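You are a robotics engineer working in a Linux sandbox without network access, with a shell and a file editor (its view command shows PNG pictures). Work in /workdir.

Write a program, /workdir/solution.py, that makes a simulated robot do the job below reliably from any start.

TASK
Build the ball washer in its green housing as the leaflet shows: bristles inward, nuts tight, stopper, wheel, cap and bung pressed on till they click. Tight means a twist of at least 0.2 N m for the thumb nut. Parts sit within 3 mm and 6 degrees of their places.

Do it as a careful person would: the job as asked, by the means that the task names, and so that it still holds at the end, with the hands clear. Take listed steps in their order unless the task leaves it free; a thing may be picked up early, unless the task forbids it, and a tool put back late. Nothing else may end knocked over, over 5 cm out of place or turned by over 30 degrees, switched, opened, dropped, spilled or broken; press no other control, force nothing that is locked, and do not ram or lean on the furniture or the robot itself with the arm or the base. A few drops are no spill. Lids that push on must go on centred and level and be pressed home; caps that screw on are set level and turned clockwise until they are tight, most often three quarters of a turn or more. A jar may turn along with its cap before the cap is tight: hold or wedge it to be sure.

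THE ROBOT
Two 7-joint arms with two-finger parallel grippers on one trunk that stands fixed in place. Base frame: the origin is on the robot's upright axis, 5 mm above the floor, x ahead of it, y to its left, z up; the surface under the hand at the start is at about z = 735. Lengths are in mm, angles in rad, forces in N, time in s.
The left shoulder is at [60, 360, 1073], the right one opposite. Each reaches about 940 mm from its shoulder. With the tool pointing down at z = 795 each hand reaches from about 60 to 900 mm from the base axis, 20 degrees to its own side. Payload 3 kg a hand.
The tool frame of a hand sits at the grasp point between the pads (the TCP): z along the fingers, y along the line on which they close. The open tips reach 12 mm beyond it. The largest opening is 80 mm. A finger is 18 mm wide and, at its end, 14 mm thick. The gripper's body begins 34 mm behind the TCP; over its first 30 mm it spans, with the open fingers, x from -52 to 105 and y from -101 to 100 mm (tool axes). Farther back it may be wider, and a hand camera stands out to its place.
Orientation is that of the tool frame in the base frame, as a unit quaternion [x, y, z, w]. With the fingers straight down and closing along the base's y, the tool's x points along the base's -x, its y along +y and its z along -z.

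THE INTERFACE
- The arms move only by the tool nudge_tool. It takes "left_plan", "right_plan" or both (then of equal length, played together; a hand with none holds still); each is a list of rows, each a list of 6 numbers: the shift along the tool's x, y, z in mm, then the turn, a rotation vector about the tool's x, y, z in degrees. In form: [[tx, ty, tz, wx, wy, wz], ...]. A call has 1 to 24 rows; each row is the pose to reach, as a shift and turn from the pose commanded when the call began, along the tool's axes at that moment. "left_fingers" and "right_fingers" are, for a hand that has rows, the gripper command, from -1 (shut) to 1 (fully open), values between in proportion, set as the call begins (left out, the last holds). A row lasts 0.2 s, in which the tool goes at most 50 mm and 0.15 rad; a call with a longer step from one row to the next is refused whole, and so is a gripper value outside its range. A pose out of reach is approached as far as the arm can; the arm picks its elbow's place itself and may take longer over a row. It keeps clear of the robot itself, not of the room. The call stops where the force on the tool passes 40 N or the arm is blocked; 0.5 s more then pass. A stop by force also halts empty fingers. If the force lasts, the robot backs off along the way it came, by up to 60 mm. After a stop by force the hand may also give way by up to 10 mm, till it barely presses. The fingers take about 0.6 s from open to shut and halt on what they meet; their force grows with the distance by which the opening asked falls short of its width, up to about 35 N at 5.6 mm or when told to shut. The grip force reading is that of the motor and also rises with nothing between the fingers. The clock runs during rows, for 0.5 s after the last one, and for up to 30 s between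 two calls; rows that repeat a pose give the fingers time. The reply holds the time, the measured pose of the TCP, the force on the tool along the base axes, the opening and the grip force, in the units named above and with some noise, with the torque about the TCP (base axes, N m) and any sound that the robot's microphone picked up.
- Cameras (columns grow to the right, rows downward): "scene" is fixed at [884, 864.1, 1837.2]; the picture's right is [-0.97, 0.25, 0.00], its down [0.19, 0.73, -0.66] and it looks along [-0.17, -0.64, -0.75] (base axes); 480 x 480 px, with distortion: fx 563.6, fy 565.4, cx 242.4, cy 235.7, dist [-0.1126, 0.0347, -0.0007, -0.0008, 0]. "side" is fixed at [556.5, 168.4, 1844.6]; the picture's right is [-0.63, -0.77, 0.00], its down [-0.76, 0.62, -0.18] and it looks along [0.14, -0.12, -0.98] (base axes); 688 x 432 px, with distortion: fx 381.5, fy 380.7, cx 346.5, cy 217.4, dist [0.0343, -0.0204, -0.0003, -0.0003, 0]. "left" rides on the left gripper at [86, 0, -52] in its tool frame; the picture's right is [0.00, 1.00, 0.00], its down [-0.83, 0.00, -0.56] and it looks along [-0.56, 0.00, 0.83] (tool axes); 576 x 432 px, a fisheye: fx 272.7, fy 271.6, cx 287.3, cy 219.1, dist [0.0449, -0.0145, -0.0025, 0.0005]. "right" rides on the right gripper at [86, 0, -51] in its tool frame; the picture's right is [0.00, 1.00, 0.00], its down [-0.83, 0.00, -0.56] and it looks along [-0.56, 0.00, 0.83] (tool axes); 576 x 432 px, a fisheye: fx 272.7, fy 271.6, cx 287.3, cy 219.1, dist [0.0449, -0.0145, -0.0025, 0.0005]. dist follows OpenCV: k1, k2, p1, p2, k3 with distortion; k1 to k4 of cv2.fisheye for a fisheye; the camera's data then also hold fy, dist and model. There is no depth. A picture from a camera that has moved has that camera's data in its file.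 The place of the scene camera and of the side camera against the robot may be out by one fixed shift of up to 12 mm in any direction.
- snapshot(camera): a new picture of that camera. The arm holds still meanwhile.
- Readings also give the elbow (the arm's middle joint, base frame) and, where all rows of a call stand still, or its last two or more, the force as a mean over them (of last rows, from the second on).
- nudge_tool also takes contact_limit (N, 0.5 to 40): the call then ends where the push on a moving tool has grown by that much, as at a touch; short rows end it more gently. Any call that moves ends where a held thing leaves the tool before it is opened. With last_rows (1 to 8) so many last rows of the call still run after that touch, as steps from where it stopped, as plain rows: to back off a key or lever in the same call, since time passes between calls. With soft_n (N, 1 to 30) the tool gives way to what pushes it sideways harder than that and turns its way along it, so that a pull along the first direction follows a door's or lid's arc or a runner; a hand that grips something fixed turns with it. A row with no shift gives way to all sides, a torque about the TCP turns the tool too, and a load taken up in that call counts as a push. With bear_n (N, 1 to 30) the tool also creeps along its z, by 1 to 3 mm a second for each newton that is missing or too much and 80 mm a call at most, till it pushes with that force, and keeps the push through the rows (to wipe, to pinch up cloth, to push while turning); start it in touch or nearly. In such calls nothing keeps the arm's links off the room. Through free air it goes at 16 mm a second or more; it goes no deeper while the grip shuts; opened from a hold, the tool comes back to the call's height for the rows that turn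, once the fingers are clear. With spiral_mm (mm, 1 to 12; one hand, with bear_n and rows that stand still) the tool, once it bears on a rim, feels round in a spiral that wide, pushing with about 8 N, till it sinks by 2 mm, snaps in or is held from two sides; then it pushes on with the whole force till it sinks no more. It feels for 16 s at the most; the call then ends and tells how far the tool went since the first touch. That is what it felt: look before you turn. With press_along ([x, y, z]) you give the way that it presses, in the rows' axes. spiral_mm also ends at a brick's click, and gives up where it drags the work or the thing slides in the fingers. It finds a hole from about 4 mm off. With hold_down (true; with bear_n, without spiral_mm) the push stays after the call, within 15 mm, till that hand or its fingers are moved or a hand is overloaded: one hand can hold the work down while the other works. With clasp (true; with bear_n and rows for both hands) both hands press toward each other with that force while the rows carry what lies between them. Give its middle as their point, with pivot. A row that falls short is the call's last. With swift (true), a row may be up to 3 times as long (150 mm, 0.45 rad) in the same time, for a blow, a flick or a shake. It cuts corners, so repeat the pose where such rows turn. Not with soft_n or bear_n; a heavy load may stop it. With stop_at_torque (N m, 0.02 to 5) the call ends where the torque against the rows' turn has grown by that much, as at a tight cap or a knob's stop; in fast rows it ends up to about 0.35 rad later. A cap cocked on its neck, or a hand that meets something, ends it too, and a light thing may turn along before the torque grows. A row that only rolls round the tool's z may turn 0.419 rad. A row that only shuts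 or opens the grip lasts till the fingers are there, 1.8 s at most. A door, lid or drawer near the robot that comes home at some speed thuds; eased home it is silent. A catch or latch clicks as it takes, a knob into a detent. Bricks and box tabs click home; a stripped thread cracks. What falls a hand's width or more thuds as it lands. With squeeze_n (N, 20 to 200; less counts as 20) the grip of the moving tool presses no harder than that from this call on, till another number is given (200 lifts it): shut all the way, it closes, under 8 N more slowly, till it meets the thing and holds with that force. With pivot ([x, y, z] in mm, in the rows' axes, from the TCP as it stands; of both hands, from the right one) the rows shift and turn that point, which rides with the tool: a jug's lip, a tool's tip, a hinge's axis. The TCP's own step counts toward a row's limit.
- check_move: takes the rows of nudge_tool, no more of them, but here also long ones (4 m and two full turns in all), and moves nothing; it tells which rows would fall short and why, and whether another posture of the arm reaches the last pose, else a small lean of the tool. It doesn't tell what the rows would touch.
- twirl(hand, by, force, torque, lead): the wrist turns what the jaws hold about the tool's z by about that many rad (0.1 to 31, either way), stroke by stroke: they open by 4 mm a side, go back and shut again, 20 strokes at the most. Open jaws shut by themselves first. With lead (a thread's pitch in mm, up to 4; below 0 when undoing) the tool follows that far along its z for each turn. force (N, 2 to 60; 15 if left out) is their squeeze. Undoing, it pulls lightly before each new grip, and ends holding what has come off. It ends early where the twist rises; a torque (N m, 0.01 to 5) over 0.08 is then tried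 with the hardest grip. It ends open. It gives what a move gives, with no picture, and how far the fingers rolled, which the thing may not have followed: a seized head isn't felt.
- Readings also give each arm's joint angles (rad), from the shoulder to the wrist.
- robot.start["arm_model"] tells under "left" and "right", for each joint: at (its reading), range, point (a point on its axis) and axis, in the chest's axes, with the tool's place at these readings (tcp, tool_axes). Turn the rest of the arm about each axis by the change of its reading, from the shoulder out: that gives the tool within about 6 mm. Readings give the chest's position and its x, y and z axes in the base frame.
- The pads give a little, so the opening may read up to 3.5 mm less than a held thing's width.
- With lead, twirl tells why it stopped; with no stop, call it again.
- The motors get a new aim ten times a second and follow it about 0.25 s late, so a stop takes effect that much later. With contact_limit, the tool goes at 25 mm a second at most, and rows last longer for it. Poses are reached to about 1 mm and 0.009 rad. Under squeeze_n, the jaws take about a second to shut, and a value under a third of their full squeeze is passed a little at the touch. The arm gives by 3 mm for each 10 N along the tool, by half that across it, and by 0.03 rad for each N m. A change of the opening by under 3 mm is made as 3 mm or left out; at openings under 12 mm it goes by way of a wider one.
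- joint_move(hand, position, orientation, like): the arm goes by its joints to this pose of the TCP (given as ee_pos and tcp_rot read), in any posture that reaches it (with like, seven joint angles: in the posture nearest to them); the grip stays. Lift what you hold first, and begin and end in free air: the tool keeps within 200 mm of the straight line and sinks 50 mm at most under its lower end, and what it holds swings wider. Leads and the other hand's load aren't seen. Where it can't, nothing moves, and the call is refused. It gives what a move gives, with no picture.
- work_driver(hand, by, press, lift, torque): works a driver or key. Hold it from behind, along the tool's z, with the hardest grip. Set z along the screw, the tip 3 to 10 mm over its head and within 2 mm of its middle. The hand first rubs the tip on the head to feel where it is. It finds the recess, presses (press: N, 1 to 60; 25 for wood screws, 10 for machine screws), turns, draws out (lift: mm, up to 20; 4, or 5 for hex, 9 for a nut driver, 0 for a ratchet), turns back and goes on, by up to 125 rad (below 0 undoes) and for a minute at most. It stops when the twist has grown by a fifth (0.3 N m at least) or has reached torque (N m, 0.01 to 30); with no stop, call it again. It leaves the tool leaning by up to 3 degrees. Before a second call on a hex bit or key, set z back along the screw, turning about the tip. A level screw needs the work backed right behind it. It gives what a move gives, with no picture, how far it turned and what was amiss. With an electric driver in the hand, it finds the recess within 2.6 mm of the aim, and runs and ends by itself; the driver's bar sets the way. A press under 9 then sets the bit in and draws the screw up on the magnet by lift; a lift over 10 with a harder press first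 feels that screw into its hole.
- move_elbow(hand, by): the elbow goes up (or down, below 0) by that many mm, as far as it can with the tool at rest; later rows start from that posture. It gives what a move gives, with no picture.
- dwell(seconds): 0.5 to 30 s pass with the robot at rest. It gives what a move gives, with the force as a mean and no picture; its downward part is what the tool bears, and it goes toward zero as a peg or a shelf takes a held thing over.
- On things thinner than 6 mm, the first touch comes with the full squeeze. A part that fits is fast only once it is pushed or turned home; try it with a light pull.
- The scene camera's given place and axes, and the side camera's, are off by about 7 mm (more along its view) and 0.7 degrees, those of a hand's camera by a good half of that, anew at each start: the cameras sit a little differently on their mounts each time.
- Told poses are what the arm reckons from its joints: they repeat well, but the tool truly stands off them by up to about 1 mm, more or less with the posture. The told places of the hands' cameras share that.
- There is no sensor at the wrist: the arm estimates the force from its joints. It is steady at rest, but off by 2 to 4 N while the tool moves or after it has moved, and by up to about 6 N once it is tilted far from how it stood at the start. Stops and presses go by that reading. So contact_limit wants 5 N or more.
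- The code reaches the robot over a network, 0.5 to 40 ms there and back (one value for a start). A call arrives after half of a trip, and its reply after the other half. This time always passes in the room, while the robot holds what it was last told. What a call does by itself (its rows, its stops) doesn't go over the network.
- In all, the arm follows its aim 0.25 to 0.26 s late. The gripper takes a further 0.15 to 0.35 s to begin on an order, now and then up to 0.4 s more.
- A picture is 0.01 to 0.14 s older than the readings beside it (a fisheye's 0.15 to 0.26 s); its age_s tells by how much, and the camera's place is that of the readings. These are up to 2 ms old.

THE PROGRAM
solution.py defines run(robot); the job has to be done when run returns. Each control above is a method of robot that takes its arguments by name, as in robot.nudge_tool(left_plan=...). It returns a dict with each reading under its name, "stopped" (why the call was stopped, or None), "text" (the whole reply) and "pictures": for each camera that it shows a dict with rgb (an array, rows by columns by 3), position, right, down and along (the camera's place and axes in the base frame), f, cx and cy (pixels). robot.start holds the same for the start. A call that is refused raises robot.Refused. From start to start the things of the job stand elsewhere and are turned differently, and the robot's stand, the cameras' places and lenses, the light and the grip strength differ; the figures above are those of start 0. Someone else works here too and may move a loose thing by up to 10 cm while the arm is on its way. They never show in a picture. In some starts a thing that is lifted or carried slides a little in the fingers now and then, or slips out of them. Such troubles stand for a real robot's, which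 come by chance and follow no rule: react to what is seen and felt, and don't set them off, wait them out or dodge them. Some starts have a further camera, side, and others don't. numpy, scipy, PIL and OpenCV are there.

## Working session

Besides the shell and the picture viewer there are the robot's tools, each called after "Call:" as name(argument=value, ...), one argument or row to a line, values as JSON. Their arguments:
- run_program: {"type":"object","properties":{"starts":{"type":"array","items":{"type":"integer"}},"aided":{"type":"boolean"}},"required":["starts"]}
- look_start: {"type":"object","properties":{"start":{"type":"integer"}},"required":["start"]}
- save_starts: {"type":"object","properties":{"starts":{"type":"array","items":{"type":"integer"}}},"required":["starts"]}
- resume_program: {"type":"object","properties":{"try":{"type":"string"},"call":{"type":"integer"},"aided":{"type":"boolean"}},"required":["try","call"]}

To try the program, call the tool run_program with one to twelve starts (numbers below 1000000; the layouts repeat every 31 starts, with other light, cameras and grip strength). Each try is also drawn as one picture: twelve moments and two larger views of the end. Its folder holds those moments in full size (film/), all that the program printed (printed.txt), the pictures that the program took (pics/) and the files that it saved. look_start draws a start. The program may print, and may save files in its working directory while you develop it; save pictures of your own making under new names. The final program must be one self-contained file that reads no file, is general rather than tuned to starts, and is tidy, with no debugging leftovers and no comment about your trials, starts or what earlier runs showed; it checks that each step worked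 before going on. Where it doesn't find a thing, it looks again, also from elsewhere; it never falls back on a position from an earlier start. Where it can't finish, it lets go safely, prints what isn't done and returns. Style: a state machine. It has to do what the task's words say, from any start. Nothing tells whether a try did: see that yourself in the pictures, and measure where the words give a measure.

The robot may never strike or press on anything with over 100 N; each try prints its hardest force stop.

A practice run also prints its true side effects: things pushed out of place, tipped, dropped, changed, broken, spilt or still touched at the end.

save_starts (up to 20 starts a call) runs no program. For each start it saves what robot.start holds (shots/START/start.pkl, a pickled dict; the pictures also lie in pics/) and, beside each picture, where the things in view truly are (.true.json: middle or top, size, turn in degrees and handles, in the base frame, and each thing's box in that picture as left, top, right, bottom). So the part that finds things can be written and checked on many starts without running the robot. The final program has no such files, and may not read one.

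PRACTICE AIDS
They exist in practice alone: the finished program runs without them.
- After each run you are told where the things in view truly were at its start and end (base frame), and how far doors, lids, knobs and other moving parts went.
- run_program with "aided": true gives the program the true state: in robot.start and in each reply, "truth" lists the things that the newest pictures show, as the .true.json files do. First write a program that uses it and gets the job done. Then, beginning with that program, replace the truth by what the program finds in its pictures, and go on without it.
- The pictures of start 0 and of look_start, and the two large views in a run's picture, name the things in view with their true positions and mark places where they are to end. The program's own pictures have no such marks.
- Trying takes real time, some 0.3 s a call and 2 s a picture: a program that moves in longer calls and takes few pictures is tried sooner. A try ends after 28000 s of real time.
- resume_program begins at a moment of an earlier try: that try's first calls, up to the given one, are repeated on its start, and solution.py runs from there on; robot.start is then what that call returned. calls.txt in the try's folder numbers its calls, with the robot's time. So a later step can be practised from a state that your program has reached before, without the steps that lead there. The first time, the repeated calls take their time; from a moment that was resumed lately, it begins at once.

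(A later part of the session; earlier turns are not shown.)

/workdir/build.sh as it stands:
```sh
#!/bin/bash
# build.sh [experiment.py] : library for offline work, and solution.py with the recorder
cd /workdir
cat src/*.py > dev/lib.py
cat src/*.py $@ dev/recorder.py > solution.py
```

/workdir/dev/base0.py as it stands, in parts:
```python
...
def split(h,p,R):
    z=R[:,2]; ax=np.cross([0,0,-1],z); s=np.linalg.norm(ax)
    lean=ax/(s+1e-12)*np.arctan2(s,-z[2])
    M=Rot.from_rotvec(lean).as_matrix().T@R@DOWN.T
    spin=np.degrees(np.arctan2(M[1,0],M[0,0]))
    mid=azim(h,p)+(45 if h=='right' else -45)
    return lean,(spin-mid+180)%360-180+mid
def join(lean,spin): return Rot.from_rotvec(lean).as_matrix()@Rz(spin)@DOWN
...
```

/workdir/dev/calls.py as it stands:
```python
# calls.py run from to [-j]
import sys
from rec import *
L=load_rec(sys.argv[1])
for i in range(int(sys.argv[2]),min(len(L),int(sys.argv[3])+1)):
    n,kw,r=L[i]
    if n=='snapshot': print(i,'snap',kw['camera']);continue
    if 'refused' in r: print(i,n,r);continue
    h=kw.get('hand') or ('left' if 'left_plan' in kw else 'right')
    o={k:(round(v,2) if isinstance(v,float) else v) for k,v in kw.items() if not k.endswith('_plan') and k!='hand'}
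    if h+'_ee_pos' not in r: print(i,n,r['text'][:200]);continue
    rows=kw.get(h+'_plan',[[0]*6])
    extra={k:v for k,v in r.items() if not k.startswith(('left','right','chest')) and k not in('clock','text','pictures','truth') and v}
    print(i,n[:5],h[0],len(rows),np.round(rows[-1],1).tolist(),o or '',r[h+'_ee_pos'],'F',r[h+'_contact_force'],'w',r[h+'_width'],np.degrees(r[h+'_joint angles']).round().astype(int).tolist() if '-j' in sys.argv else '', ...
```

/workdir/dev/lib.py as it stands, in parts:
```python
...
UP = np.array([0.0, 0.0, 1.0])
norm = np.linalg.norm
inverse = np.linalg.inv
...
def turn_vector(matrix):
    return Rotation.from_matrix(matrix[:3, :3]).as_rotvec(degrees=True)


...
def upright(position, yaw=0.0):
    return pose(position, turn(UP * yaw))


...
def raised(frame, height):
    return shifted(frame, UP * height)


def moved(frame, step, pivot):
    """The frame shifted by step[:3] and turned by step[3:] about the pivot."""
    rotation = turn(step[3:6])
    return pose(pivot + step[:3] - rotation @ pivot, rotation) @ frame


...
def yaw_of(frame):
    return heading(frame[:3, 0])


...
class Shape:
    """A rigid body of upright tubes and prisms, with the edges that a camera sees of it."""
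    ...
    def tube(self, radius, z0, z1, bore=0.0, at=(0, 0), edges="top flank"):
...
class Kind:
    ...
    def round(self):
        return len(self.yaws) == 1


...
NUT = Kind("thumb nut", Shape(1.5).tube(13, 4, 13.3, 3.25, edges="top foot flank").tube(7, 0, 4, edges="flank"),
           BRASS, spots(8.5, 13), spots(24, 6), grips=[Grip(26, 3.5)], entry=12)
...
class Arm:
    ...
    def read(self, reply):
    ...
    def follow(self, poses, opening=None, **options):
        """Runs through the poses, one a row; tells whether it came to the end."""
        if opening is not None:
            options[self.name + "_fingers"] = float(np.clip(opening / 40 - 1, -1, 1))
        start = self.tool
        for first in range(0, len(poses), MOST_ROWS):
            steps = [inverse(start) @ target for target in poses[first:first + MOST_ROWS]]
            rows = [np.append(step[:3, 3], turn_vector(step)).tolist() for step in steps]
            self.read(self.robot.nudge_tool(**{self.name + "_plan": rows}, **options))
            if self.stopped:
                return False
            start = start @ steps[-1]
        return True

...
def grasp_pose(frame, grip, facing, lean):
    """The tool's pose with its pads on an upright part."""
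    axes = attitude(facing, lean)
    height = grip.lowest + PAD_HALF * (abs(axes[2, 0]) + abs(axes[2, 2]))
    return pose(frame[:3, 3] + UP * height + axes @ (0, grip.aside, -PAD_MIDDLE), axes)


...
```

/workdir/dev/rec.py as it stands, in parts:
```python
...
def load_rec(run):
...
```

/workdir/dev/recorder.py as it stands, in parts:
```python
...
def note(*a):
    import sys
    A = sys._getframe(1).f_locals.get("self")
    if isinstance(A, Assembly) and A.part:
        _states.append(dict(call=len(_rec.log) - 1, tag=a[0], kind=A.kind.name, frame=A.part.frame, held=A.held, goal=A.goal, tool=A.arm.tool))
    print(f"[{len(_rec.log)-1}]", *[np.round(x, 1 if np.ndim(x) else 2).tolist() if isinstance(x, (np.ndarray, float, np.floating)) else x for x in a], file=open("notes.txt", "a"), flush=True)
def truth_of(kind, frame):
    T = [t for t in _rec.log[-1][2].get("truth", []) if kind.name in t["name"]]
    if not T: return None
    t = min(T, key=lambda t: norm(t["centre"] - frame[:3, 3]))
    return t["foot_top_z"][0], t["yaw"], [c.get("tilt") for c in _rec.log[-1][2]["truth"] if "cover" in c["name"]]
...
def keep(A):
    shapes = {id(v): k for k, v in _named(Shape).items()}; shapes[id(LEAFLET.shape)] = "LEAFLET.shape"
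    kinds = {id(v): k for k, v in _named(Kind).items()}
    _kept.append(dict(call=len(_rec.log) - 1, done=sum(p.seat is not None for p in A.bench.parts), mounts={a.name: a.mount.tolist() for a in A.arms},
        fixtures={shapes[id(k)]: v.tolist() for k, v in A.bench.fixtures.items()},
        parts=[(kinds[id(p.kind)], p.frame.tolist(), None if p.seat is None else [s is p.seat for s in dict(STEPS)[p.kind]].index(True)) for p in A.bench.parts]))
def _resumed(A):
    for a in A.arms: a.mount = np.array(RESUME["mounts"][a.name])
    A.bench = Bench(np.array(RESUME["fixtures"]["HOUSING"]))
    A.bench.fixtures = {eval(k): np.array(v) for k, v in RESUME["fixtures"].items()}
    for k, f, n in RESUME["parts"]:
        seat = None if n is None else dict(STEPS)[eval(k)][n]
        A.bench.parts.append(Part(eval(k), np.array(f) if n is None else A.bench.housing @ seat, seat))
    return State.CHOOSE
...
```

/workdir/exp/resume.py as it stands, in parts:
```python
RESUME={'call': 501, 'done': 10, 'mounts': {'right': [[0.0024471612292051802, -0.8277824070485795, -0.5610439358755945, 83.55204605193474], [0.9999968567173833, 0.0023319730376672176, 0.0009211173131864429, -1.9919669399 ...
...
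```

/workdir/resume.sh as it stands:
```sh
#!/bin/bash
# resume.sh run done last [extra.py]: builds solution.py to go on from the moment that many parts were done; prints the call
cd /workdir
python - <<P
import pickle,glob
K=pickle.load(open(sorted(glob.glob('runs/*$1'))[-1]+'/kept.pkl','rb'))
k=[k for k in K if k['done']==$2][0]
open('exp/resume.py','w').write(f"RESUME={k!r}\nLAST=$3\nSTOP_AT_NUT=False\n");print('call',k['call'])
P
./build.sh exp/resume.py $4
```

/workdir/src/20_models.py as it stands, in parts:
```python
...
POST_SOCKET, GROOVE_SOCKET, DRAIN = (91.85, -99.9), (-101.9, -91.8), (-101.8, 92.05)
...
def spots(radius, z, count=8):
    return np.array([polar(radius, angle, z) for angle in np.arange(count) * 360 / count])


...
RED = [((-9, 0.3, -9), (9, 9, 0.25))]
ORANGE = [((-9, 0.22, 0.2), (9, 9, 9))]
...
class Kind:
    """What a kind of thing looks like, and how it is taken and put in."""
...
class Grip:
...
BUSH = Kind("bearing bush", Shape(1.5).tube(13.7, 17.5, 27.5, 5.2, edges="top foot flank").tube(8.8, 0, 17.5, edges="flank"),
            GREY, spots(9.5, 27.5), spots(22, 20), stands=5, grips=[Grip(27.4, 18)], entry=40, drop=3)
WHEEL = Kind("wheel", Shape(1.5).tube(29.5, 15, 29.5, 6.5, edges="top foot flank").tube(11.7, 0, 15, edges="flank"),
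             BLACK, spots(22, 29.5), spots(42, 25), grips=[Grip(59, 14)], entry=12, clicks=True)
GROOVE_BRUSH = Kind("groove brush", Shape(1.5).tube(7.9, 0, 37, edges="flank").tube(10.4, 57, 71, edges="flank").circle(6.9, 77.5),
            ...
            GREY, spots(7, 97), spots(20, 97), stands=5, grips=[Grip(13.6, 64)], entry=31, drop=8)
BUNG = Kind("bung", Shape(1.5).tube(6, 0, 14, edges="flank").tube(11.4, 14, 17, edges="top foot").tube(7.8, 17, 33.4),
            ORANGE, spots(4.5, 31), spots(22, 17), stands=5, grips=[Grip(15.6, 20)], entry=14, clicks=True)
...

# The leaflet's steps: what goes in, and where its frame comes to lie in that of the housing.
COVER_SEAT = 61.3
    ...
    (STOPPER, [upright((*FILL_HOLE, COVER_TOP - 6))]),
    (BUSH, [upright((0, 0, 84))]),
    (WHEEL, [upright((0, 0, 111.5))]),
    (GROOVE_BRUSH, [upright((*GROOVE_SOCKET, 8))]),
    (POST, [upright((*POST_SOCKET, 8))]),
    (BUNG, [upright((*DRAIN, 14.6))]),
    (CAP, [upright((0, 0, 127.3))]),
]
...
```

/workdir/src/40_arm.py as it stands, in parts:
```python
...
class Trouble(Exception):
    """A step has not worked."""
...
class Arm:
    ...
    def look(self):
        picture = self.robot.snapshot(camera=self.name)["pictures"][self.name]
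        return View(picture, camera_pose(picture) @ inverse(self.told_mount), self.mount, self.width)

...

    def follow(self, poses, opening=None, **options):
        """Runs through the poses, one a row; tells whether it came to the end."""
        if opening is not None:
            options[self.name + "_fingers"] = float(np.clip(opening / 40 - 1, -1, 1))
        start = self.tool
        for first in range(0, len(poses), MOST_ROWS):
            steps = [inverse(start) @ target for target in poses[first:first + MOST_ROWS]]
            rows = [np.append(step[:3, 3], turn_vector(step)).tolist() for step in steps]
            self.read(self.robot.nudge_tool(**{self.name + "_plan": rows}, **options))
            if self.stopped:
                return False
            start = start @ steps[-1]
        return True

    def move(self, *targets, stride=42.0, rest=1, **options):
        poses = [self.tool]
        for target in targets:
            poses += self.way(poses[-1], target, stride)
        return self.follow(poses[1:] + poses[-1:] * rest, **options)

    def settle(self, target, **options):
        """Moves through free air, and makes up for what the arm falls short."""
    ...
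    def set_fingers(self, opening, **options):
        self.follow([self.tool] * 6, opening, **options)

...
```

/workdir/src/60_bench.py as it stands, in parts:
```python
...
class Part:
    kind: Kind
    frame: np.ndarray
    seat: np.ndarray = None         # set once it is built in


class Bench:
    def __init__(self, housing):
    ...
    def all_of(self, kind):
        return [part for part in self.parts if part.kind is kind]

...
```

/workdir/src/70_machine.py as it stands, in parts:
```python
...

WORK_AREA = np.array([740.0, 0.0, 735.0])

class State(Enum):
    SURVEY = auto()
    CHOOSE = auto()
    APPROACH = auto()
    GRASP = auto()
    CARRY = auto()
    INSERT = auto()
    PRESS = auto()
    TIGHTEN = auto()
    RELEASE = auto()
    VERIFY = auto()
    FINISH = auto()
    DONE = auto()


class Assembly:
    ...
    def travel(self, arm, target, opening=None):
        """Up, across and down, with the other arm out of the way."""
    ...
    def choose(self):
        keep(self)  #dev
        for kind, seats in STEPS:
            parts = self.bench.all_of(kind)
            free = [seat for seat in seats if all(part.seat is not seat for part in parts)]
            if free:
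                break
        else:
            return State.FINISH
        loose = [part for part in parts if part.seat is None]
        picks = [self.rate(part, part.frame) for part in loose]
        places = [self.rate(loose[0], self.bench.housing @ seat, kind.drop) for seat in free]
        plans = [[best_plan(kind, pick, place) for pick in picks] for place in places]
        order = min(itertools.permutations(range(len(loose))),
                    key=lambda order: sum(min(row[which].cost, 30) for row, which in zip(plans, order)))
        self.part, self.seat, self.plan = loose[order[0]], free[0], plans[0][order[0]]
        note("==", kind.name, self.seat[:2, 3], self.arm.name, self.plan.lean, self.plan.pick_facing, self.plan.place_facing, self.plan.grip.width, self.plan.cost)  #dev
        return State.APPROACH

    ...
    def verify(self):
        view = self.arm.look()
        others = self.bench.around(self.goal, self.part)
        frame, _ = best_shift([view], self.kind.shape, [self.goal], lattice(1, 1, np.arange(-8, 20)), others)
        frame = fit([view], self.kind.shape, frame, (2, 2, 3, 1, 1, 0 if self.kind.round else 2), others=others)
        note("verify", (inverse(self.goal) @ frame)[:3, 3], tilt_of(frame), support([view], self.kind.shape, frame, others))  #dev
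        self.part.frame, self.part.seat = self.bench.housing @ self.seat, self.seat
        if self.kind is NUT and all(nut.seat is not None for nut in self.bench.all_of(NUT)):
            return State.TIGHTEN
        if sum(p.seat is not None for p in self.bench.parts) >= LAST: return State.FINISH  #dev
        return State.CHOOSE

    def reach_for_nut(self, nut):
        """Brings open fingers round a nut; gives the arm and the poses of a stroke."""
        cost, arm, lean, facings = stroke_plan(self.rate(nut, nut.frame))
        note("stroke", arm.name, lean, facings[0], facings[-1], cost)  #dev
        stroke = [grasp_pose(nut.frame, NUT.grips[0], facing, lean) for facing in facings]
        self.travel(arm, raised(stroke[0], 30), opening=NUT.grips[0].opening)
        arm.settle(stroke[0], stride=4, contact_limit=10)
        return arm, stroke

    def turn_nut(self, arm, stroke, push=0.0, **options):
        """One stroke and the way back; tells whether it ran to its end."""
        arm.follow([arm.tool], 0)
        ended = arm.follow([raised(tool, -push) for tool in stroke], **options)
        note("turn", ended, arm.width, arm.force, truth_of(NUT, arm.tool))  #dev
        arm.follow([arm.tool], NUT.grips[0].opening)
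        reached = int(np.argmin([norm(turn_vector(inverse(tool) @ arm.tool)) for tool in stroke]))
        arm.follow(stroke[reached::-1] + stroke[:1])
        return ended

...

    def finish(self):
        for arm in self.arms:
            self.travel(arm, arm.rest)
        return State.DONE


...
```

```bash
cd /workdir && cut -c1-200 $(ls -d runs/* | tail -1)/notes.txt | sed 's/\.0\([],]\)/\1/g'
```

```text
[4] 0 60 8 [[0.8, -0.1, 0], [0.7, 0, -0.2]] [6, 67, 31, 57, -28, 39, -187] [373, -286, 1130]
[6] 60 0 8 [[-0.3, -0.1, 0.4], [-0.4, 0.3, 0.1]] [24, 69, 6, 43, -29, 53, -120] [352, -219, 1109]
[8] 0 60 8 [[-0.2, -0.2, 0.7], [0, -0.5, 0.6]] [6, 67, 30, 58, -29, 38, -186] [372, -286, 1133]
[10] 60 0 8 [[-0.3, -0.1, -0.7], [-0.4, 0.4, -0.6]] [24, 69, 6, 43, -29, 53, -120] [352, -219, 1107]
[12] 0 60 10 [[0.5, 0.1, 0.5], [0.5, 0.2, 0.2]] [6, 67, 30, 57, -29, 38, -187] [372, -285, 1132]
[14] 60 0 10 [[-0.5, -0.3, -0.5], [-0.3, 0, -0.4]] [24, 70, 6, 42, -29, 54, -120] [352, -218, 1106]
[16] 0 60 10 [[-0.2, -1.1, 0.1], [-0.1, 0.2, 0.4]] [6, 67, 31, 58, -29, 37, -187] [373, -287, 1133]
[18] 60 0 10 [[-0.2, -0.2, -0.2], [-0.2, 0, 0]] [24, 70, 6, 42, -30, 54, -120] [353, -219, 1104]
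[20] 0 60 16 [[0.7, -0.6, 0], [0.7, -0.4, 0.2]] [6, 67, 31, 58, -29, 38, -187] [373, -287, 1132]
[22] 60 0 16 [[0, 0.7, -0.4], [0, 0.7, -0.6]] [24, 70, 7, 41, -30, 55, -120] [353, -218, 1102]
[24] 0 60 16 [[0.4, -1, -0.1], [-0.1, -0.3, 0]] [5, 67, 31, 58, -30, 38, -187] [373, -288, 1132]
[26] 60 0 16 [[-0.9, -0.2, -0.1], [-0.7, -0.3, 0]] [24, 70, 7, 42, -30, 54, -119] [353, -219, 1106]
[28] 0 52.5 7 [[1, -0.7, 0.2], [0.9, -0.4, 0.3]] [8, 66, 28, 58, -30, 37, -177] [370, -280, 1136]
[30] 52.5 0 7 [[-0.5, 0.2, 0.5], [-0.5, 0.4, 0.2]] [25, 70, 4, 42, -28, 54, -120] [351, -216, 1106]
[32] 0 52.5 7 [[0.7, 0.2, 0.7], [0.7, 0, 0.3]] [8, 65, 26, 58, -28, 37, -178] [369, -278, 1138]
[34] 52.5 0 7 [[-0.3, 0.6, -0.7], [-0.2, 0.4, -0.4]] [25, 69, 5, 43, -28, 53, -120] [352, -217, 1107]
[36] 0 45 6 [[-0.5, 0.4, 0.7], [-0.4, 0, 0.5]] [11, 64, 22, 59, -29, 36, -168] [366, -270, 1143]
[38] 45 0 6 [[-0.1, -0.4, -1.2], [0.2, -0.3, -0.4]] [25, 70, 5, 41, -28, 55, -120] [352, -217, 1102]
[40] 0 45 6 [[-0.1, -0.1, 0.1], [-0.1, -0.3, 0.1]] [11, 64, 22, 59, -29, 36, -168] [366, -271, 1143]
[42] 45 0 6 [[-0.2, 0.2, -0.4], [0, 0.2, -0.3]] [25, 70, 5, 42, -28, 54, -120] [352, -217, 1104]
[44] 0 60 8 [[0, -0.1, -0.2], [0.2, -0.2, 0]] [6, 67, 30, 57, -28, 38, -188] [372, -285, 1132]
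[46] 60 0 8 [[-0.2, 0.1, 0.3], [-0.3, 0.3, 0.2]] [25, 69, 5, 43, -28, 54, -120] [352, -218, 1106]
[48] 0 60 8 [[0.4, -0.1, 0.4], [0.4, -0.2, 0.2]] [6, 67, 30, 57, -28, 38, -188] [372, -285, 1133]
[50] 60 0 8 [[-0.2, 0, -0.8], [-0.1, 0.2, -0.5]] [26, 70, 3, 42, -26, 54, -121] [351, -215, 1104]
[52] 0 67.5 18 [[0.1, -0.3, 0.6], [0.1, -0.3, 0.4]] [5, 68, 32, 56, -25, 40, -197] [374, -289, 1129]
[54] 67.5 0 18 [[-0.6, 0.4, 0], [-0.4, 0, 0.1]] [25, 69, 4, 43, -27, 53, -121] [352, -217, 1108]
[55] [] [351.8, -216.9, 1107.8]
[57] 0 60 8 [[0.8, -0.2, -0.3], [0.8, -0.3, 0.2]] [7, 66, 29, 57, -27, 38, -188] [372, -284, 1133]
[59] 60 0 8 [[-0.3, 0.1, -0.9], [-0.4, 0.3, -0.6]] [25, 70, 5, 42, -27, 54, -120] [352, -217, 1105]
[61] 0 -15 2 [[-0.6, -0.5, 0], [-0.6, -0.5, 0]] [27, 78, 2, 27, -25, 63, -115] [349, -208, 1060]
[63] -15 0 2 [[-1.6, -0.7, -0.2], [-1.6, -0.7, -0.2]] [27, 78, 2, 27, -25, 63, -114] [349, -208, 1060]
```

```bash
cd /workdir/dev; python calls.py 020_start2 60 63 -j | cut -c1-420; python - <<'E'
from rec import *
m=load_rec('013_start2')[0][2]['arm_model']['right'];print(np.degrees(m['range']).round().tolist())
E
```

```text
60 nudge r 3 [0.7, 0.1, -0.3, -6.5, 0.3, 13.7]  [840.4, -13.3, 869.8] F [0.0, 0.8, -2.5] w 37.6 [27, 78, 2, 27, -25, 63, -115]  
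61 dwell r 1 [0, 0, 0, 0, 0, 0] {'seconds': 1} [840.4, -13.3, 869.8] F [-0.2, 0.9, -2.7] w 37.6 [27, 78, 2, 27, -25, 63, -115]  
62 nudge r 3 [0.3, -0.7, 0.1, 3.4, -0.1, -7.3]  [839.4, -13.5, 869.6] F [-2.0, 0.7, -2.4] w 37.6 [27, 78, 2, 27, -25, 63, -114]  
63 dwell r 1 [0, 0, 0, 0, 0, 0] {'seconds': 1} [839.4, -13.5, 869.6] F [-1.9, 0.7, -2.4] w 37.6 [27, 78, 2, 27, -25, 63, -114]  
[[-164.0, 164.0], [-99.0, 99.0], [-164.0, 164.0], [6.0, 174.0], [-164.0, 164.0], [-33.0, 179.0], [-209.0, 119.0]]
```

```bash
cd /workdir/dev; python calls.py 017_start2 410 420 | cut -c1-150; cd ..; cat > exp/e5.py <<'E'
LAST=0
def run(robot):
    arm=Arm(robot,"left")
    def tw(**k):
        r=robot.twirl(hand="left",**k); arm.read(r)
        note(k,truth_of(NUT,arm.tool),arm.width,round(r['clock']),[l for l in r['text'].split('\n') if not l.startswith(('left_','right_','chest','clock'))])
    tw(by=6,force=15,lead=1)
    for q in (0.15,0.2,0.25,0.3,0.35,0.4,0.5,0.7):
        tw(by=3,force=15,lead=1,torque=q)
    tw(by=3,force=60,lead=1,torque=0.3)
E
./build.sh exp/e5.py
```

```text
410 nudge l 16 [-288.2, -385.5, -1.3, 0.1, -0.1, -9.8] {'left_fingers': -0.05} [716.1, 83.3, 1040.4] F [1.3, 1.1, -1.5] w 37.6   
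411 nudge l 9 [0.8, -1.0, 158.1, 0.1, 0.2, 0.2]  [715.7, 82.4, 882.2] F [2.6, 2.8, -2.2] w 37.6   
412 nudge l 3 [-0.4, 0.1, -0.1, 0.1, 0.2, 0.2]  [716.7, 82.7, 882.2] F [1.7, 1.7, -2.4] w 37.6   
413 nudge l 3 [0.7, -0.0, -0.1, 0.1, -0.3, -0.4]  [715.6, 82.4, 882.5] F [2.7, 0.6, -1.8] w 37.6   
414 nudge l 10 [-0.4, 0.3, 30.2, -0.4, 0.2, 0.2] {'contact_limit': 10} [716.4, 82.5, 852.9] F [0.6, 2.3, 2.4] w 37.6   
415 nudge l 3 [0.3, 0.1, 0.6, 0.2, 0.1, 0.2] {'contact_limit': 10} [716.1, 82.5, 851.4] F [0.6, 2.7, 1.2] w 37.6   
416 nudge l 3 [0.1, 0.1, -0.9, 0.2, -0.4, -0.4] {'contact_limit': 10} [715.8, 82.9, 852.6] F [1.8, 1.0, 0.4] w 37.6   
417 nudge l 1 [0.0, -0.0, 0.0, 0.0, -0.0, 0.0] {'left_fingers': -1.0} [715.8, 82.9, 852.6] F [2.2, 0.8, 0.5] w 25.0   
418 nudge l 21 [-0.2, -0.3, 0.3, 0.1, 0.5, 150.2] {'stop_at_torque': 0.2} [715.6, 82.7, 852.2] F [1.7, 2.0, 0.7] w 25.0   
419 nudge l 1 [0.0, 0.0, 0.0, 0.0, -0.0, -0.0] {'left_fingers': -0.05} [715.7, 82.7, 852.3] F [2.7, 1.3, 0.1] w 38.2   
420 nudge l 22 [0.2, 0.3, 0.0, 0.2, 0.0, -150.1]  [716.2, 83.0, 852.4] F [1.2, 2.0, -0.2] w 38.2   
```

Call:
resume_program(
  try="017_start2",
  call=922,
  aided=true,
)

```text
start 2: the program ran to its end; ended at 1787 s after 11 calls; force stops 0; side effects: none; picture: runs/021_start2/film.png
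truly, at the start (base frame, mm): floor brush middle [629.0, 386.0, 764.0], turned -102.0 degrees; stiff brush middle [633.0, -200.0, 787.0], turned -94.0 degrees; soft brush middle [626.0, -294.0, 787.0], turned -94.0 degrees; stiff brush middle [629.0, -247.0, 787.0], turned -94.0 degrees; soft brush middle [623.0, -341.0, 787.0], turned -94.0 degrees; stiff brush middle [616.0, -435.0, 787.0], turned -94.0 degrees; soft brush middle [619.0, -388.0, 787.0], turned -94.0 degrees; rotor brush middle [730.0, -435.0, 794.0], turned -97.0 degrees; seal ring middle [769.0, -281.0, 754.0], turned -95.0 degrees; washer cover middle [828.0, 263.0, 771.0], turned -96.0 degrees; bearing bush middle [628.0, 168.0, 769.0], turned -86.0 degrees; towel post middle [672.0, 254.0, 805.0], turned -86.0 degrees; groove brush middle [677.0, 179.0, 794.0], turned -86.0 degrees; thumb nut middle [545.0, -52.0, 757.0], turned -105.0 degrees; thumb nut middle [528.0, -235.0, 757.0], turned -79.0 degrees; thumb nut middle [567.0, -326.0, 757.0], turned -86.0 degrees
truly, at the end (base frame, mm): floor brush middle [750.0, -10.0, 780.0], turned 177.0 degrees; stiff brush middle [743.0, -73.0, 798.0], turned 173.0 degrees; soft brush middle [756.0, 52.0, 798.0], turned -6.0 degrees; soft brush middle [692.0, -36.0, 798.0], turned 115.0 degrees; rotor brush middle [750.0, -10.0, 838.0], turned -65.0 degrees; seal ring middle [750.0, -10.0, 807.0], turned -65.0 degrees; washer cover middle [761.0, -13.0, 833.0], turned -95.0 degrees; bearing bush middle [628.0, 168.0, 769.0], turned -86.0 degrees; towel post middle [672.0, 254.0, 805.0], turned -86.0 degrees; groove brush middle [677.0, 179.0, 794.0], turned -86.0 degrees; thumb nut middle [716.0, 83.0, 845.0], turned -105.0 degrees; thumb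 nut middle [848.0, -20.0, 847.0], turned -126.0 degrees; thumb nut middle [699.0, -96.0, 845.0], turned 180.0 degrees; hatch stopper middle [927.0, -405.0, 763.0], turned -61.0 degrees; hand wheel middle [530.0, -402.0, 765.0], turned -86.0 degrees; wheel cap middle [625.0, 215.0, 771.0], turned -86.0 degrees
cpu 0 calls 12
```

```bash
cd /workdir && cut -c1-420 $(ls -d runs/* | tail -1)/notes.txt | sed 's/\.0\([],]\)/\1/g'
```

```text
[2] {'by': 6, 'force': 15, 'lead': 1} (838, -95, [0]) 39.6 1579 ['fingers rolled: 2.164', 'strokes: 5', 'stopped: it turns too hard, or the strokes slip, at about 0.37 N m']
[3] {'by': 3, 'force': 15, 'lead': 1, 'torque': 0.15} (838, -96, [0]) 38.9 1603 ['fingers rolled: 1.012', 'strokes: 4', 'stopped: the twist at the wrist rose to the torque asked for']
[4] {'by': 3, 'force': 15, 'lead': 1, 'torque': 0.2} (838, -98, [0]) 39.2 1614 ['fingers rolled: 3.002', 'strokes: 2']
[5] {'by': 3, 'force': 15, 'lead': 1, 'torque': 0.25} (838, -98, [0]) 39.4 1641 ['fingers rolled: 3.002', 'strokes: 3']
[6] {'by': 3, 'force': 15, 'lead': 1, 'torque': 0.3} (838, -100, [0]) 40.0 1666 ['fingers rolled: 3.002', 'strokes: 3']
[7] {'by': 3, 'force': 15, 'lead': 1, 'torque': 0.35} (838, -101, [0]) 39.1 1690 ['fingers rolled: 3.002', 'strokes: 3']
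[8] {'by': 3, 'force': 15, 'lead': 1, 'torque': 0.4} (838, -101, [0]) 39.2 1715 ['fingers rolled: 3.002', 'strokes: 3']
[9] {'by': 3, 'force': 15, 'lead': 1, 'torque': 0.5} (838, -103, [0]) 40.0 1749 ['fingers rolled: 0.873', 'strokes: 4', 'stopped: it turns too hard, or the strokes slip, at about 0.42 N m']
[10] {'by': 3, 'force': 15, 'lead': 1, 'torque': 0.7} (838, -104, [0]) 39.8 1767 ['fingers rolled: 3.002', 'strokes: 2']
[11] {'by': 3, 'force': 60, 'lead': 1, 'torque': 0.3} (838, -105, [0]) 38.5 1787 ['fingers rolled: 0.035', 'strokes: 2', 'stopped: the twist at the wrist rose to the torque asked for']
```

```bash
cd /workdir/dev; python - <<'E'
from rec import *
L=load_rec('017_start2');out=[]
for i in range(140,606):
    n,kw,r=L[i];h='left' if 'left_plan' in kw else 'right'
    if n=='nudge_tool' and len(kw[h+'_plan'])>2 and r[h+'_width']<27 and L[i+1][2][h+'_width']>30:
        y=[min((t for t in L[j][2]['truth'] if 'nut' in t['name']),key=lambda t:norm(np.subtract(t['centre'],r[h+'_ee_pos'])))['yaw'] for j in (i-1,i)]
        if r[h+'_ee_pos'][0]<800: out.append(f"{i}{h[0]}{'!' if r['stopped'] else ''}:{(y[0]-y[1]+10)%360-10:.0f}d {r[h+'_moment'][2]-L[i+1][2][h+'_moment'][2]:.2f}/{(r[h+'_joint angles'][6]-L[i+1][2][h+'_joint angles'][6])*1000:.0f}")
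print('  '.join(out))
L=load_rec('016_start2');out=[]
for i in range(3,92):
    n,kw,r=L[i];h='right'
    if len(kw[h+'_plan'])>10 and r[h+'_width']<27 and L[i+1][2][h+'_width']>30: out.append(f"{r[h+'_grasp_force']:.0f}{'!' if r['stopped'] else ''}:{r[h+'_moment'][2]-L[i+1][2][h+'_moment'][2]:.2f}")
print(out)
E
```

```text
152l:150d 0.02/-2  156l:150d -0.06/0  160l:150d -0.04/0  164l:150d -0.01/2  168l:150d -0.02/-12  172l:150d -0.04/-8  176l:151d 0.05/2  180l:151d -0.01/2  184l:151d 0.03/2  188l:151d -0.02/0  192l:152d 0.01/0  196l:151d 0.00/0  200l:105d 0.02/0  353r:150d 0.09/-2  357r:150d -0.12/-2  361r:150d 0.00/0  365r:150d -0.07/2  369r:150d 0.01/0  373r:150d 0.02/2  377r:150d 0.03/0  381r:150d 0.01/0  385r:150d 0.14/0  389r:150d -0.07/2  393r:155d 0.05/0  397r:150d -0.04/-4  401r:105d -0.12/-4  418l:150d -0.03/2  422l!:84d -0.06/0  426l!:18d -0.12/0  430l!:3d 0.05/0  434l:7d 0.02/1  438l:3d 0.04/0  492r!:150d 0.09/0  496r:78d 0.13/-4  500r!:0d -0.04/2  504r:1d 0.02/-4  508r!:0d 0.04/-9  512r:1d 0.08/4  516r:1d 0.06/0  533l:0d -0.04/0  537l!:0d 0.01/9  541l!:0d 0.05/3  545l:0d 0.03/9  549l:0d 0.11/-8  553l:0d 0.03/-9  557l:0d 0.06/0  561l!:0d 0.05/0  565l:1d 0.12/0  569l:0d 0.09/0
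['20!:-0.12', '18!:0.05', '19:0.06', '18!:-0.02', '19:0.17', '18:0.20', '37!:-0.05', '37!:0.06', '37:0.15', '37:0.11', '37!:0.00', '37:0.16', '37:0.17', '37:0.17', '37:0.32']
```

```bash
cd /workdir; cat > exp/e5.py <<'E'
LAST=0
def run(robot):
    arm=Arm(robot,"left")
    t=arm.tool
    def turned(t,a): return moved(t,np.array([0,0,0,0,0,a]),t[:3,3])
    def mz():
        M=[arm.moment[2]]
        for _ in range(5): arm.read(robot.dwell(seconds=0.5)); M.append(arm.moment[2])
        return np.array(M)*100
    for sq,step in ((200,.5),(200,.5),(200,.25),(200,1),(200,1),(200,2),(200,2),(20,.5),(20,.5),(20,1),(200,.5),(200,.5)):
        arm.follow([arm.tool],0,squeeze_n=sq); a=mz(); t=arm.tool
        arm.follow([turned(t,-step*k) for k in range(1,13)]); b=mz()
        arm.follow([arm.tool],36); c=mz()
        note(sq,step,truth_of(NUT,arm.tool)[1],a.mean(),b,c.mean(),"diff",b.mean()-c.mean())
    arm.follow([arm.tool],0)
    for k in range(9):
        arm.follow([raised(arm.tool,h) for h in (1,2,3,3,3)]); note(arm.tool[2,3],arm.force,arm.news)
E
./build.sh exp/e5.py; tail -1 runs/021_start2/calls.txt
```

```text
933 1787.1 s twirl
```

Call:
resume_program(
  try="021_start2",
  call=924,
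  aided=true,
)

```text
start 2: the program ran to its end; ended at 1837 s after 227 calls; force stops 0; side effects: none; picture: runs/022_start2/film.png
truly, at the start (base frame, mm): floor brush middle [629.0, 386.0, 764.0], turned -102.0 degrees; stiff brush middle [633.0, -200.0, 787.0], turned -94.0 degrees; soft brush middle [626.0, -294.0, 787.0], turned -94.0 degrees; stiff brush middle [629.0, -247.0, 787.0], turned -94.0 degrees; soft brush middle [623.0, -341.0, 787.0], turned -94.0 degrees; stiff brush middle [616.0, -435.0, 787.0], turned -94.0 degrees; soft brush middle [619.0, -388.0, 787.0], turned -94.0 degrees; rotor brush middle [730.0, -435.0, 794.0], turned -97.0 degrees; seal ring middle [769.0, -281.0, 754.0], turned -95.0 degrees; washer cover middle [828.0, 263.0, 771.0], turned -96.0 degrees; bearing bush middle [628.0, 168.0, 769.0], turned -86.0 degrees; towel post middle [672.0, 254.0, 805.0], turned -86.0 degrees; groove brush middle [677.0, 179.0, 794.0], turned -86.0 degrees; thumb nut middle [545.0, -52.0, 757.0], turned -105.0 degrees; thumb nut middle [528.0, -235.0, 757.0], turned -79.0 degrees; thumb nut middle [567.0, -326.0, 757.0], turned -86.0 degrees
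truly, at the end (base frame, mm): floor brush middle [750.0, -10.0, 780.0], turned 177.0 degrees; stiff brush middle [743.0, -73.0, 798.0], turned 173.0 degrees; soft brush middle [756.0, 52.0, 798.0], turned -6.0 degrees; stiff brush middle [698.0, 26.0, 798.0], turned 55.0 degrees; soft brush middle [692.0, -36.0, 798.0], turned 115.0 degrees; rotor brush middle [750.0, -10.0, 838.0], turned -65.0 degrees; seal ring middle [749.0, -10.0, 807.0], turned -65.0 degrees; washer cover middle [761.0, -13.0, 833.0], turned -96.0 degrees; bearing bush middle [628.0, 168.0, 769.0], turned -86.0 degrees; towel post middle [672.0, 254.0, 805.0], turned -86.0 degrees; groove brush middle [677.0, 179.0, 794.0], turned -86.0 degrees; thumb nut middle [716.0, 83.0, 845.0], turned -104.0 degrees; thumb nut middle [848.0, -20.0, 847.0], turned -126.0 degrees; thumb nut middle [699.0, -96.0, 845.0], turned 175.0 degrees; hatch stopper middle [927.0, -405.0, 763.0], turned -61.0 degrees; hand wheel middle [530.0, -402.0, 765.0], turned -86.0 degrees
cpu 0 calls 228
```

```bash
cd /workdir && cut -c1-220 $(ls -d runs/* | tail -1)/notes.txt | sed 's/\.0\([],]\)/\1/g'
```

```text
[19] 200 0.5 -100.0 4.5 [16, 14, 14, 10, 12, 11] -3.33 diff 16.17
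[37] 200 0.5 -103.0 9.67 [25, 13, 10, 13, 11, 14] -1.5 diff 15.83
[55] 200 0.25 -104.0 9.83 [19, 21, 12, 4, 15, 8] 4.0 diff 9.17
[73] 200 1 -104.0 6.17 [-7, -19, -9, -22, -22, -18] -11.67 diff -4.5
[91] 200 1 -105.0 -16.17 [17, 9, 8, -4, 10, 10] -4.67 diff 13.0
[109] 200 2 -105.0 8.0 [-22, -18, -21, -25, -21, -23] -13.33 diff -8.33
[127] 200 2 -106.0 -20.33 [5, -6, -12, -12, -17, -7] -3.17 diff -5.0
[145] 20 0.5 -106.0 -7.5 [-12, -13, -13, -13, -11, -10] -5.0 diff -7.0
[163] 20 0.5 -105.0 -10.83 [20, 15, 9, 11, 10, 11] -1.0 diff 13.67
[181] 20 1 -106.0 4.5 [3, 3, -7, -8, 2, -3] -5.17 diff 3.5
[199] 200 0.5 -106.0 -0.33 [15, 5, -5, 6, -6, -5] 4.33 diff -2.67
[217] 200 0.5 -105.0 -0.17 [-9, -17, -23, -6, -9, -22] -5.0 diff -9.33
[219] 852.8 [1.6, 0.2, -9.4] []
[220] 853.1 [2.3, -0.6, -16.8] []
[221] 856.1 [-0.1, -1.7, -18.9] []
[222] 858.9 [-0.5, -0.3, -18.4] []
[223] 868.5 [0.9, 0.5, -5.2] ['stopped in row 5 (left hand): the held thing left the tool; the commanded pose is now the ']
[224] 871.3 [1.6, 0.4, -1.5] []
[225] 874.6 [1.1, 1.2, -0.8] []
[226] 877.3 [0.6, 1.5, -0.9] []
[227] 880.9 [1.2, 1.2, -0.6] []
```

```bash
cd /workdir; cat > exp/e5.py <<'E'
LAST=0
def run(robot):
    arm=Arm(robot,"left")
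    def turned(t,a): return moved(t,np.array([0,0,0,0,0,a]),t[:3,3])
    def spin(a,step=7.5,**k):
        t=arm.tool; n=int(np.ceil(abs(a)/step)); arm.follow([turned(t,x) for x in np.linspace(0,a,n+1)[1:]],**k)
    for sq in (20,20,20,20,25,25,25,30,30,30,200,200,200):
        arm.follow([arm.tool],0,squeeze_n=sq); g=_rec.log[-1][2]['left_grasp_force']
        spin(-120,5); note(sq,g,truth_of(NUT,arm.tool)[1])
        arm.follow([arm.tool],38); spin(120)
    for op in (0,38):
        arm.follow([arm.tool],op); M=[];W=[]
        for k in range(90):
            spin(-1.5,0.5); M.append(arm.moment[2]);W.append(arm.width)
        note(op,truth_of(NUT,arm.tool)[1],np.mean(M)*100,np.std(M)*100)
        if not op: note(np.round(np.array(M)*100)); note(np.round(np.array(W)*10-245))
        arm.follow([arm.tool],38); spin(135)
E
./build.sh exp/e5.py
```

```text
(no output)
```

Call:
resume_program(
  try="017_start2",
  call=922,
  aided=true,
)

```text
start 2: the program ran to its end; ended at 1911 s after 239 calls; force stops 0; side effects: none; picture: runs/023_start2/film.png
truly, at the start (base frame, mm): floor brush middle [629.0, 386.0, 764.0], turned -102.0 degrees; stiff brush middle [633.0, -200.0, 787.0], turned -94.0 degrees; soft brush middle [626.0, -294.0, 787.0], turned -94.0 degrees; stiff brush middle [629.0, -247.0, 787.0], turned -94.0 degrees; soft brush middle [623.0, -341.0, 787.0], turned -94.0 degrees; stiff brush middle [616.0, -435.0, 787.0], turned -94.0 degrees; soft brush middle [619.0, -388.0, 787.0], turned -94.0 degrees; rotor brush middle [730.0, -435.0, 794.0], turned -97.0 degrees; seal ring middle [769.0, -281.0, 754.0], turned -95.0 degrees; washer cover middle [828.0, 263.0, 771.0], turned -96.0 degrees; bearing bush middle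 [628.0, 168.0, 769.0], turned -86.0 degrees; towel post middle [672.0, 254.0, 805.0], turned -86.0 degrees; groove brush middle [677.0, 179.0, 794.0], turned -86.0 degrees; thumb nut middle [545.0, -52.0, 757.0], turned -105.0 degrees; thumb nut middle [528.0, -235.0, 757.0], turned -79.0 degrees; thumb nut middle [567.0, -326.0, 757.0], turned -86.0 degrees
truly, at the end (base frame, mm): floor brush middle [750.0, -10.0, 780.0], turned 177.0 degrees; stiff brush middle [743.0, -73.0, 798.0], turned 173.0 degrees; soft brush middle [756.0, 52.0, 798.0], turned -6.0 degrees; stiff brush middle [698.0, 26.0, 798.0], turned 55.0 degrees; soft brush middle [692.0, -36.0, 798.0], turned 115.0 degrees; rotor brush middle [750.0, -10.0, 838.0], turned -65.0 degrees; seal ring middle [750.0, -10.0, 807.0], turned -65.0 degrees; washer cover middle [760.0, -13.0, 833.0], turned -96.0 degrees; bearing bush middle [628.0, 168.0, 769.0], turned -86.0 degrees; towel post middle [672.0, 254.0, 805.0], turned -86.0 degrees; groove brush middle [677.0, 179.0, 794.0], turned -86.0 degrees; thumb nut middle [716.0, 83.0, 845.0], turned -115.0 degrees; thumb nut middle [848.0, -20.0, 847.0], turned -126.0 degrees; thumb nut middle [699.0, -96.0, 845.0], turned 174.0 degrees; hatch stopper middle [927.0, -405.0, 763.0], turned -61.0 degrees; hand wheel middle [530.0, -402.0, 765.0], turned -86.0 degrees
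cpu 1 calls 240
```

```bash
cd /workdir && cat $(ls -d runs/* | tail -1)/notes.txt | sed 's/\.0\([],]\)/\1/g; s/, /,/g'
```

```text
[3] 20 17.6 -82.0
[7] 20 18.1 -86.0
[11] 20 17.8 -88.0
[15] 20 16.8 -89.0
[19] 25 21.0 -91.0
[23] 25 21.8 -93.0
[27] 25 21.1 -94.0
[31] 30 29.3 -96.0
[35] 30 29.1 -98.0
[39] 30 28.8 -99.0
[43] 200 37.0 -101.0
[47] 200 37.2 -103.0
[51] 200 36.8 -104.0
[144] 0 -115.0 17.12 11.65
[144] [10,1,4,12,16,32,36,38,41,33,29,27,24,19,19,20,23,32,19,17,13,7,4,4,0,-10,-3,5,17,12,20,24,22,36,35,21,30,24,24,13,25,12,7,10,6,-7,2,3,20,25,21,19,31,29,26,25,28,21,20,16,8,14,7,5,9,13,1,1,-7,7,3,23,20,32,41,32,29,23,15,20,26,29,27,21,10,13,17,1,14,-2]
[144] [3,3,2,2,2,2,2,2,2,2,2,3,3,5,5,5,5,5,5,5,5,5,5,3,2,2,2,2,0,2,2,2,2,3,3,5,5,5,5,5,5,5,5,5,3,3,2,2,2,2,2,2,2,2,2,3,3,5,5,5,5,5,5,5,5,5,3,3,2,2,2,2,2,2,2,2,3,3,5,5,5,5,5,5,5,5,5,3,3,2]
[237] 38 -115.0 -4.92 7.51
```

```bash
cd /workdir && python - <<'E'
p='src/20_models.py';s=open(p).read()
a=s.index('BUNG = Kind(');b=s.index("# The leaflet's steps")
s=s[:a]+'''BUNG = Kind("bung", Shape(1.5).tube(6, 0, 10, edges="flank").tube(11.4, 10, 13, edges="top foot").tube(7.8, 13, 29.4),
            ORANGE, spots(4.5, 27), spots(22, 13), stands=9, grips=[Grip(15.6, 15)], entry=11, clicks=True)
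CAP = Kind("cap", Shape(1.5).tube(5.5, 0, 6.7, edges="flank").tube(13, 6.7, 15.5, edges="top foot flank").tube(9, 15.5, 18.5, edges=""),
           RED, spots(8.5, 16), spots(21, 11), stands=12, grips=[Grip(26, 8)], entry=8, clicks=True)


'''+s[b:]
s=s.replace("upright((0, 0, 84))","upright((0, 0, 86.3))").replace("upright((0, 0, 111.5))","upright((0, 0, 114.5))").replace("(*DRAIN, 14.6)","(*DRAIN, 19)").replace("(0, 0, 127.3)","(0, 0, 138)")
s=s.replace("grips=[Grip(27.4, 18)], entry=40","grips=[Grip(27.4, 18)], entry=46").replace("grips=[Grip(59, 14)], entry=12","grips=[Grip(58, 14)], entry=18")
open(p,'w').write(s)
p='src/40_arm.py';s=open(p).read()
s=s.replace("def follow(self, poses, opening=None, **options):","def follow(self, poses, opening=None, start=None, **options):")
s=s.replace("        start = self.tool\n        for first","        start = self.tool if start is None else start\n        for first")
s=s.replace("self.follow([self.tool] * 6, opening, **options)","self.follow([self.tool], opening, **options)")
open(p,'w').write(s)
p='src/60_bench.py';s=open(p).read()
s=s.replace("    seat: np.ndarray = None         # set once it is built in\n","    seat: np.ndarray = None         # set once it is built in\n    turns: float = 0.0              # how far a nut has been screwed on\n    tight: bool = False\n")
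open(p,'w').write(s)
p='src/70_machine.py';s=open(p).read()
s=s.replace('''        if self.kind is NUT and all(nut.seat is not None for nut in self.bench.all_of(NUT)):
            return State.TIGHTEN
''','')
s=s.replace('''            if free:
                break
''','''            if free:
                break
            if kind is NUT and not all(nut.tight for nut in parts):
                self.part = min(parts, key=lambda nut: (nut.tight, nut.turns >= RUN_DOWN))
                return State.SCREW if self.part.turns < RUN_DOWN else State.TIGHTEN
''')
s=s.replace("    TIGHTEN = auto()\n","    SCREW = auto()\n    TIGHTEN = auto()\n").replace("WORK_AREA = np","RUN_DOWN = 5.3\nWORK_AREA = np")
a=s.index("    def turn_nut(");b=s.index("    def finish(")
s=s[:a]+'''    def stroke(self, arm, first, angle, step=7.5, push=0.0, **options):
        """Turns the nut clockwise and comes back open; tells whether it came to the end."""
        def poses(start, end, step):
            angles = np.linspace(start, end, int(abs(end - start) / step - 1e-6) + 2)[1:]
            return [moved(first, np.append((0, 0, 0), -UP * angle), self.part.frame[:3, 3]) for angle in angles]

        if norm((arm.tool - first)[:3, 3]) > 1.2 or norm(turn_vector(inverse(first) @ arm.tool)) > 1:
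            note("resettle", (arm.tool - first)[:3, 3])  #dev
            arm.settle(first)
        arm.set_fingers(0)
        forth = [raised(tool, -push) for tool in poses(0, angle, step)]
        ended = arm.follow(forth, start=first, **options)
        note("turn", ended, arm.width, arm.force, truth_of(NUT, arm.tool))  #dev
        last = forth[-1] if ended else arm.tool
        angle = (yaw_of(first) - yaw_of(last) + 90) % 360 - 90
        self.part.turns += angle / 360
        arm.set_fingers(NUT.grips[0].opening)
        if not arm.follow(poses(angle, 0, 7.5) + [first], start=last):
            raise Trouble("the fingers caught beside a nut")
        return ended

    def screw(self):
        arm, first, angle = self.reach_for_nut(self.part)
        while self.part.turns < RUN_DOWN:
            self.stroke(arm, first, min(angle, 360 * (RUN_DOWN - self.part.turns) + 5), push=1.5 if self.part.turns < 1 else 0.2)
        arm.move(raised(arm.tool, 30), stride=8)
        arm.look()  #dev
        return State.CHOOSE

    def tighten(self):
        arm, first, angle = self.reach_for_nut(self.part)
        for _ in range(int(np.ceil(600 / angle))):
            self.stroke(arm, first, angle, step=5)
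        stops = [not self.stroke(arm, first, min(angle, 48), step=2, stop_at_torque=0.22) for _ in range(8)]
        for _ in range(3):
            self.stroke(arm, first, min(angle, 48), step=1)
        self.part.tight = sum(stops) >= 3
        arm.move(raised(arm.tool, 30), stride=8)
        arm.look()  #dev
        return State.CHOOSE

'''+s[b:]
s=s.replace('''        stroke = [grasp_pose(nut.frame, NUT.grips[0], facing, lean) for facing in facings]
        self.travel(arm, raised(stroke[0], 30), opening=NUT.grips[0].opening)
        arm.settle(stroke[0], stride=4, contact_limit=10)
        return arm, stroke
''','''        first = grasp_pose(nut.frame, NUT.grips[0], facings[0], lean)
        self.travel(arm, raised(first, 30), opening=NUT.grips[0].opening)
        arm.settle(first, stride=4, contact_limit=10)
        return arm, first, (facings[0] - facings[-1]) % 360
''')
open(p,'w').write(s)
p='dev/recorder.py';s=open(p).read()
s=s.replace(".index(True)) for p in A.bench.parts]))",".index(True), p.turns, p.tight) for p in A.bench.parts]))")
s=s.replace("for k, f, n in RESUME","for k, f, n, *more in RESUME").replace("A.bench.housing @ seat, seat))","A.bench.housing @ seat, seat, *more))")
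s=s.replace("call=len(_rec.log) - 1, done=sum(p.seat is not None for p in A.bench.parts),","call=len(_rec.log) - 1 + (RESUME['call'] + 1 if 'RESUME' in globals() else 0), done=sum((p.seat is not None) + p.tight for p in A.bench.parts),")
open(p,'w').write(s)
E
sed -i 's/RESUME={k!r}/from numpy import float64\\nRESUME={k!r}/' resume.sh
./resume.sh 013_start2 10 20
```

```text
call 501
```

Call:
resume_program(
  try="013_start2",
  call=501,
  aided=true,
)

```text
start 2: the program ran to its end; ended at 2325 s after 920 calls; force stops 0; side effects: bw button is still touched; picture: runs/024_start2/film.png
truly, at the start (base frame, mm): floor brush middle [629.0, 386.0, 764.0], turned -102.0 degrees; stiff brush middle [633.0, -200.0, 787.0], turned -94.0 degrees; soft brush middle [626.0, -294.0, 787.0], turned -94.0 degrees; stiff brush middle [629.0, -247.0, 787.0], turned -94.0 degrees; soft brush middle [623.0, -341.0, 787.0], turned -94.0 degrees; stiff brush middle [616.0, -435.0, 787.0], turned -94.0 degrees; soft brush middle [619.0, -388.0, 787.0], turned -94.0 degrees; rotor brush middle [730.0, -435.0, 794.0], turned -97.0 degrees; seal ring middle [769.0, -281.0, 754.0], turned -95.0 degrees; washer cover middle [828.0, 263.0, 771.0], turned -96.0 degrees; bearing bush middle [628.0, 168.0, 769.0], turned -86.0 degrees; towel post middle [672.0, 254.0, 805.0], turned -86.0 degrees; groove brush middle [677.0, 179.0, 794.0], turned -86.0 degrees; thumb nut middle [545.0, -52.0, 757.0], turned -105.0 degrees; thumb nut middle [528.0, -235.0, 757.0], turned -79.0 degrees; thumb nut middle [567.0, -326.0, 757.0], turned -86.0 degrees
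truly, at the end (base frame, mm): seal ring middle [749.0, -10.0, 806.0], turned -65.0 degrees; washer cover middle [761.0, -12.0, 832.0], turned -96.0 degrees; bearing bush middle [749.0, -11.0, 850.0], turned -72.0 degrees; towel post middle [831.0, -119.0, 810.0], turned -143.0 degrees; groove brush middle [639.0, -92.0, 799.0], turned -111.0 degrees; thumb nut middle [716.0, 83.0, 845.0], turned -109.0 degrees; thumb nut middle [848.0, -20.0, 845.0], turned 129.0 degrees; thumb nut middle [699.0, -96.0, 845.0], turned -44.0 degrees; hatch stopper middle [699.0, -6.0, 845.0], turned -51.0 degrees; hand wheel middle [749.0, -11.0, 881.0], turned -54.0 degrees; wheel cap middle [625.0, 215.0, 771.0], turned -86.0 degrees; drain bung middle [622.0, 260.0, 774.0], turned -86.0 degrees; parts holder middle [650.0, 217.0, 759.0], turned -86.0 degrees; brush holder middle [624.0, -317.0, 759.0], turned -94.0 degrees
Traceback (most recent call last):
  File "solution.py", line 1412, in run
    try: _run(_rec)
         ~~~~^^^^^^
  File "solution.py", line 1355, in run
    Assembly(robot).run()
    ~~~~~~~~~~~~~~~~~~~^^
  File "solution.py", line 1112, in run
    state = getattr(self, state.name.lower())()
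  File "solution.py", line 1224, in grasp
    arm.settle(tool, stride=4, contact_limit=8)
    ~~~~~~~~~~^^^^^^^^^^^^^^^^^^^^^^^^^^^^^^^^^
  File "solution.py", line 848, in settle
    raise Trouble(f"the {self.name} hand met something")
<run_path>.Trouble: the left hand met something

cpu 19 calls 920
```

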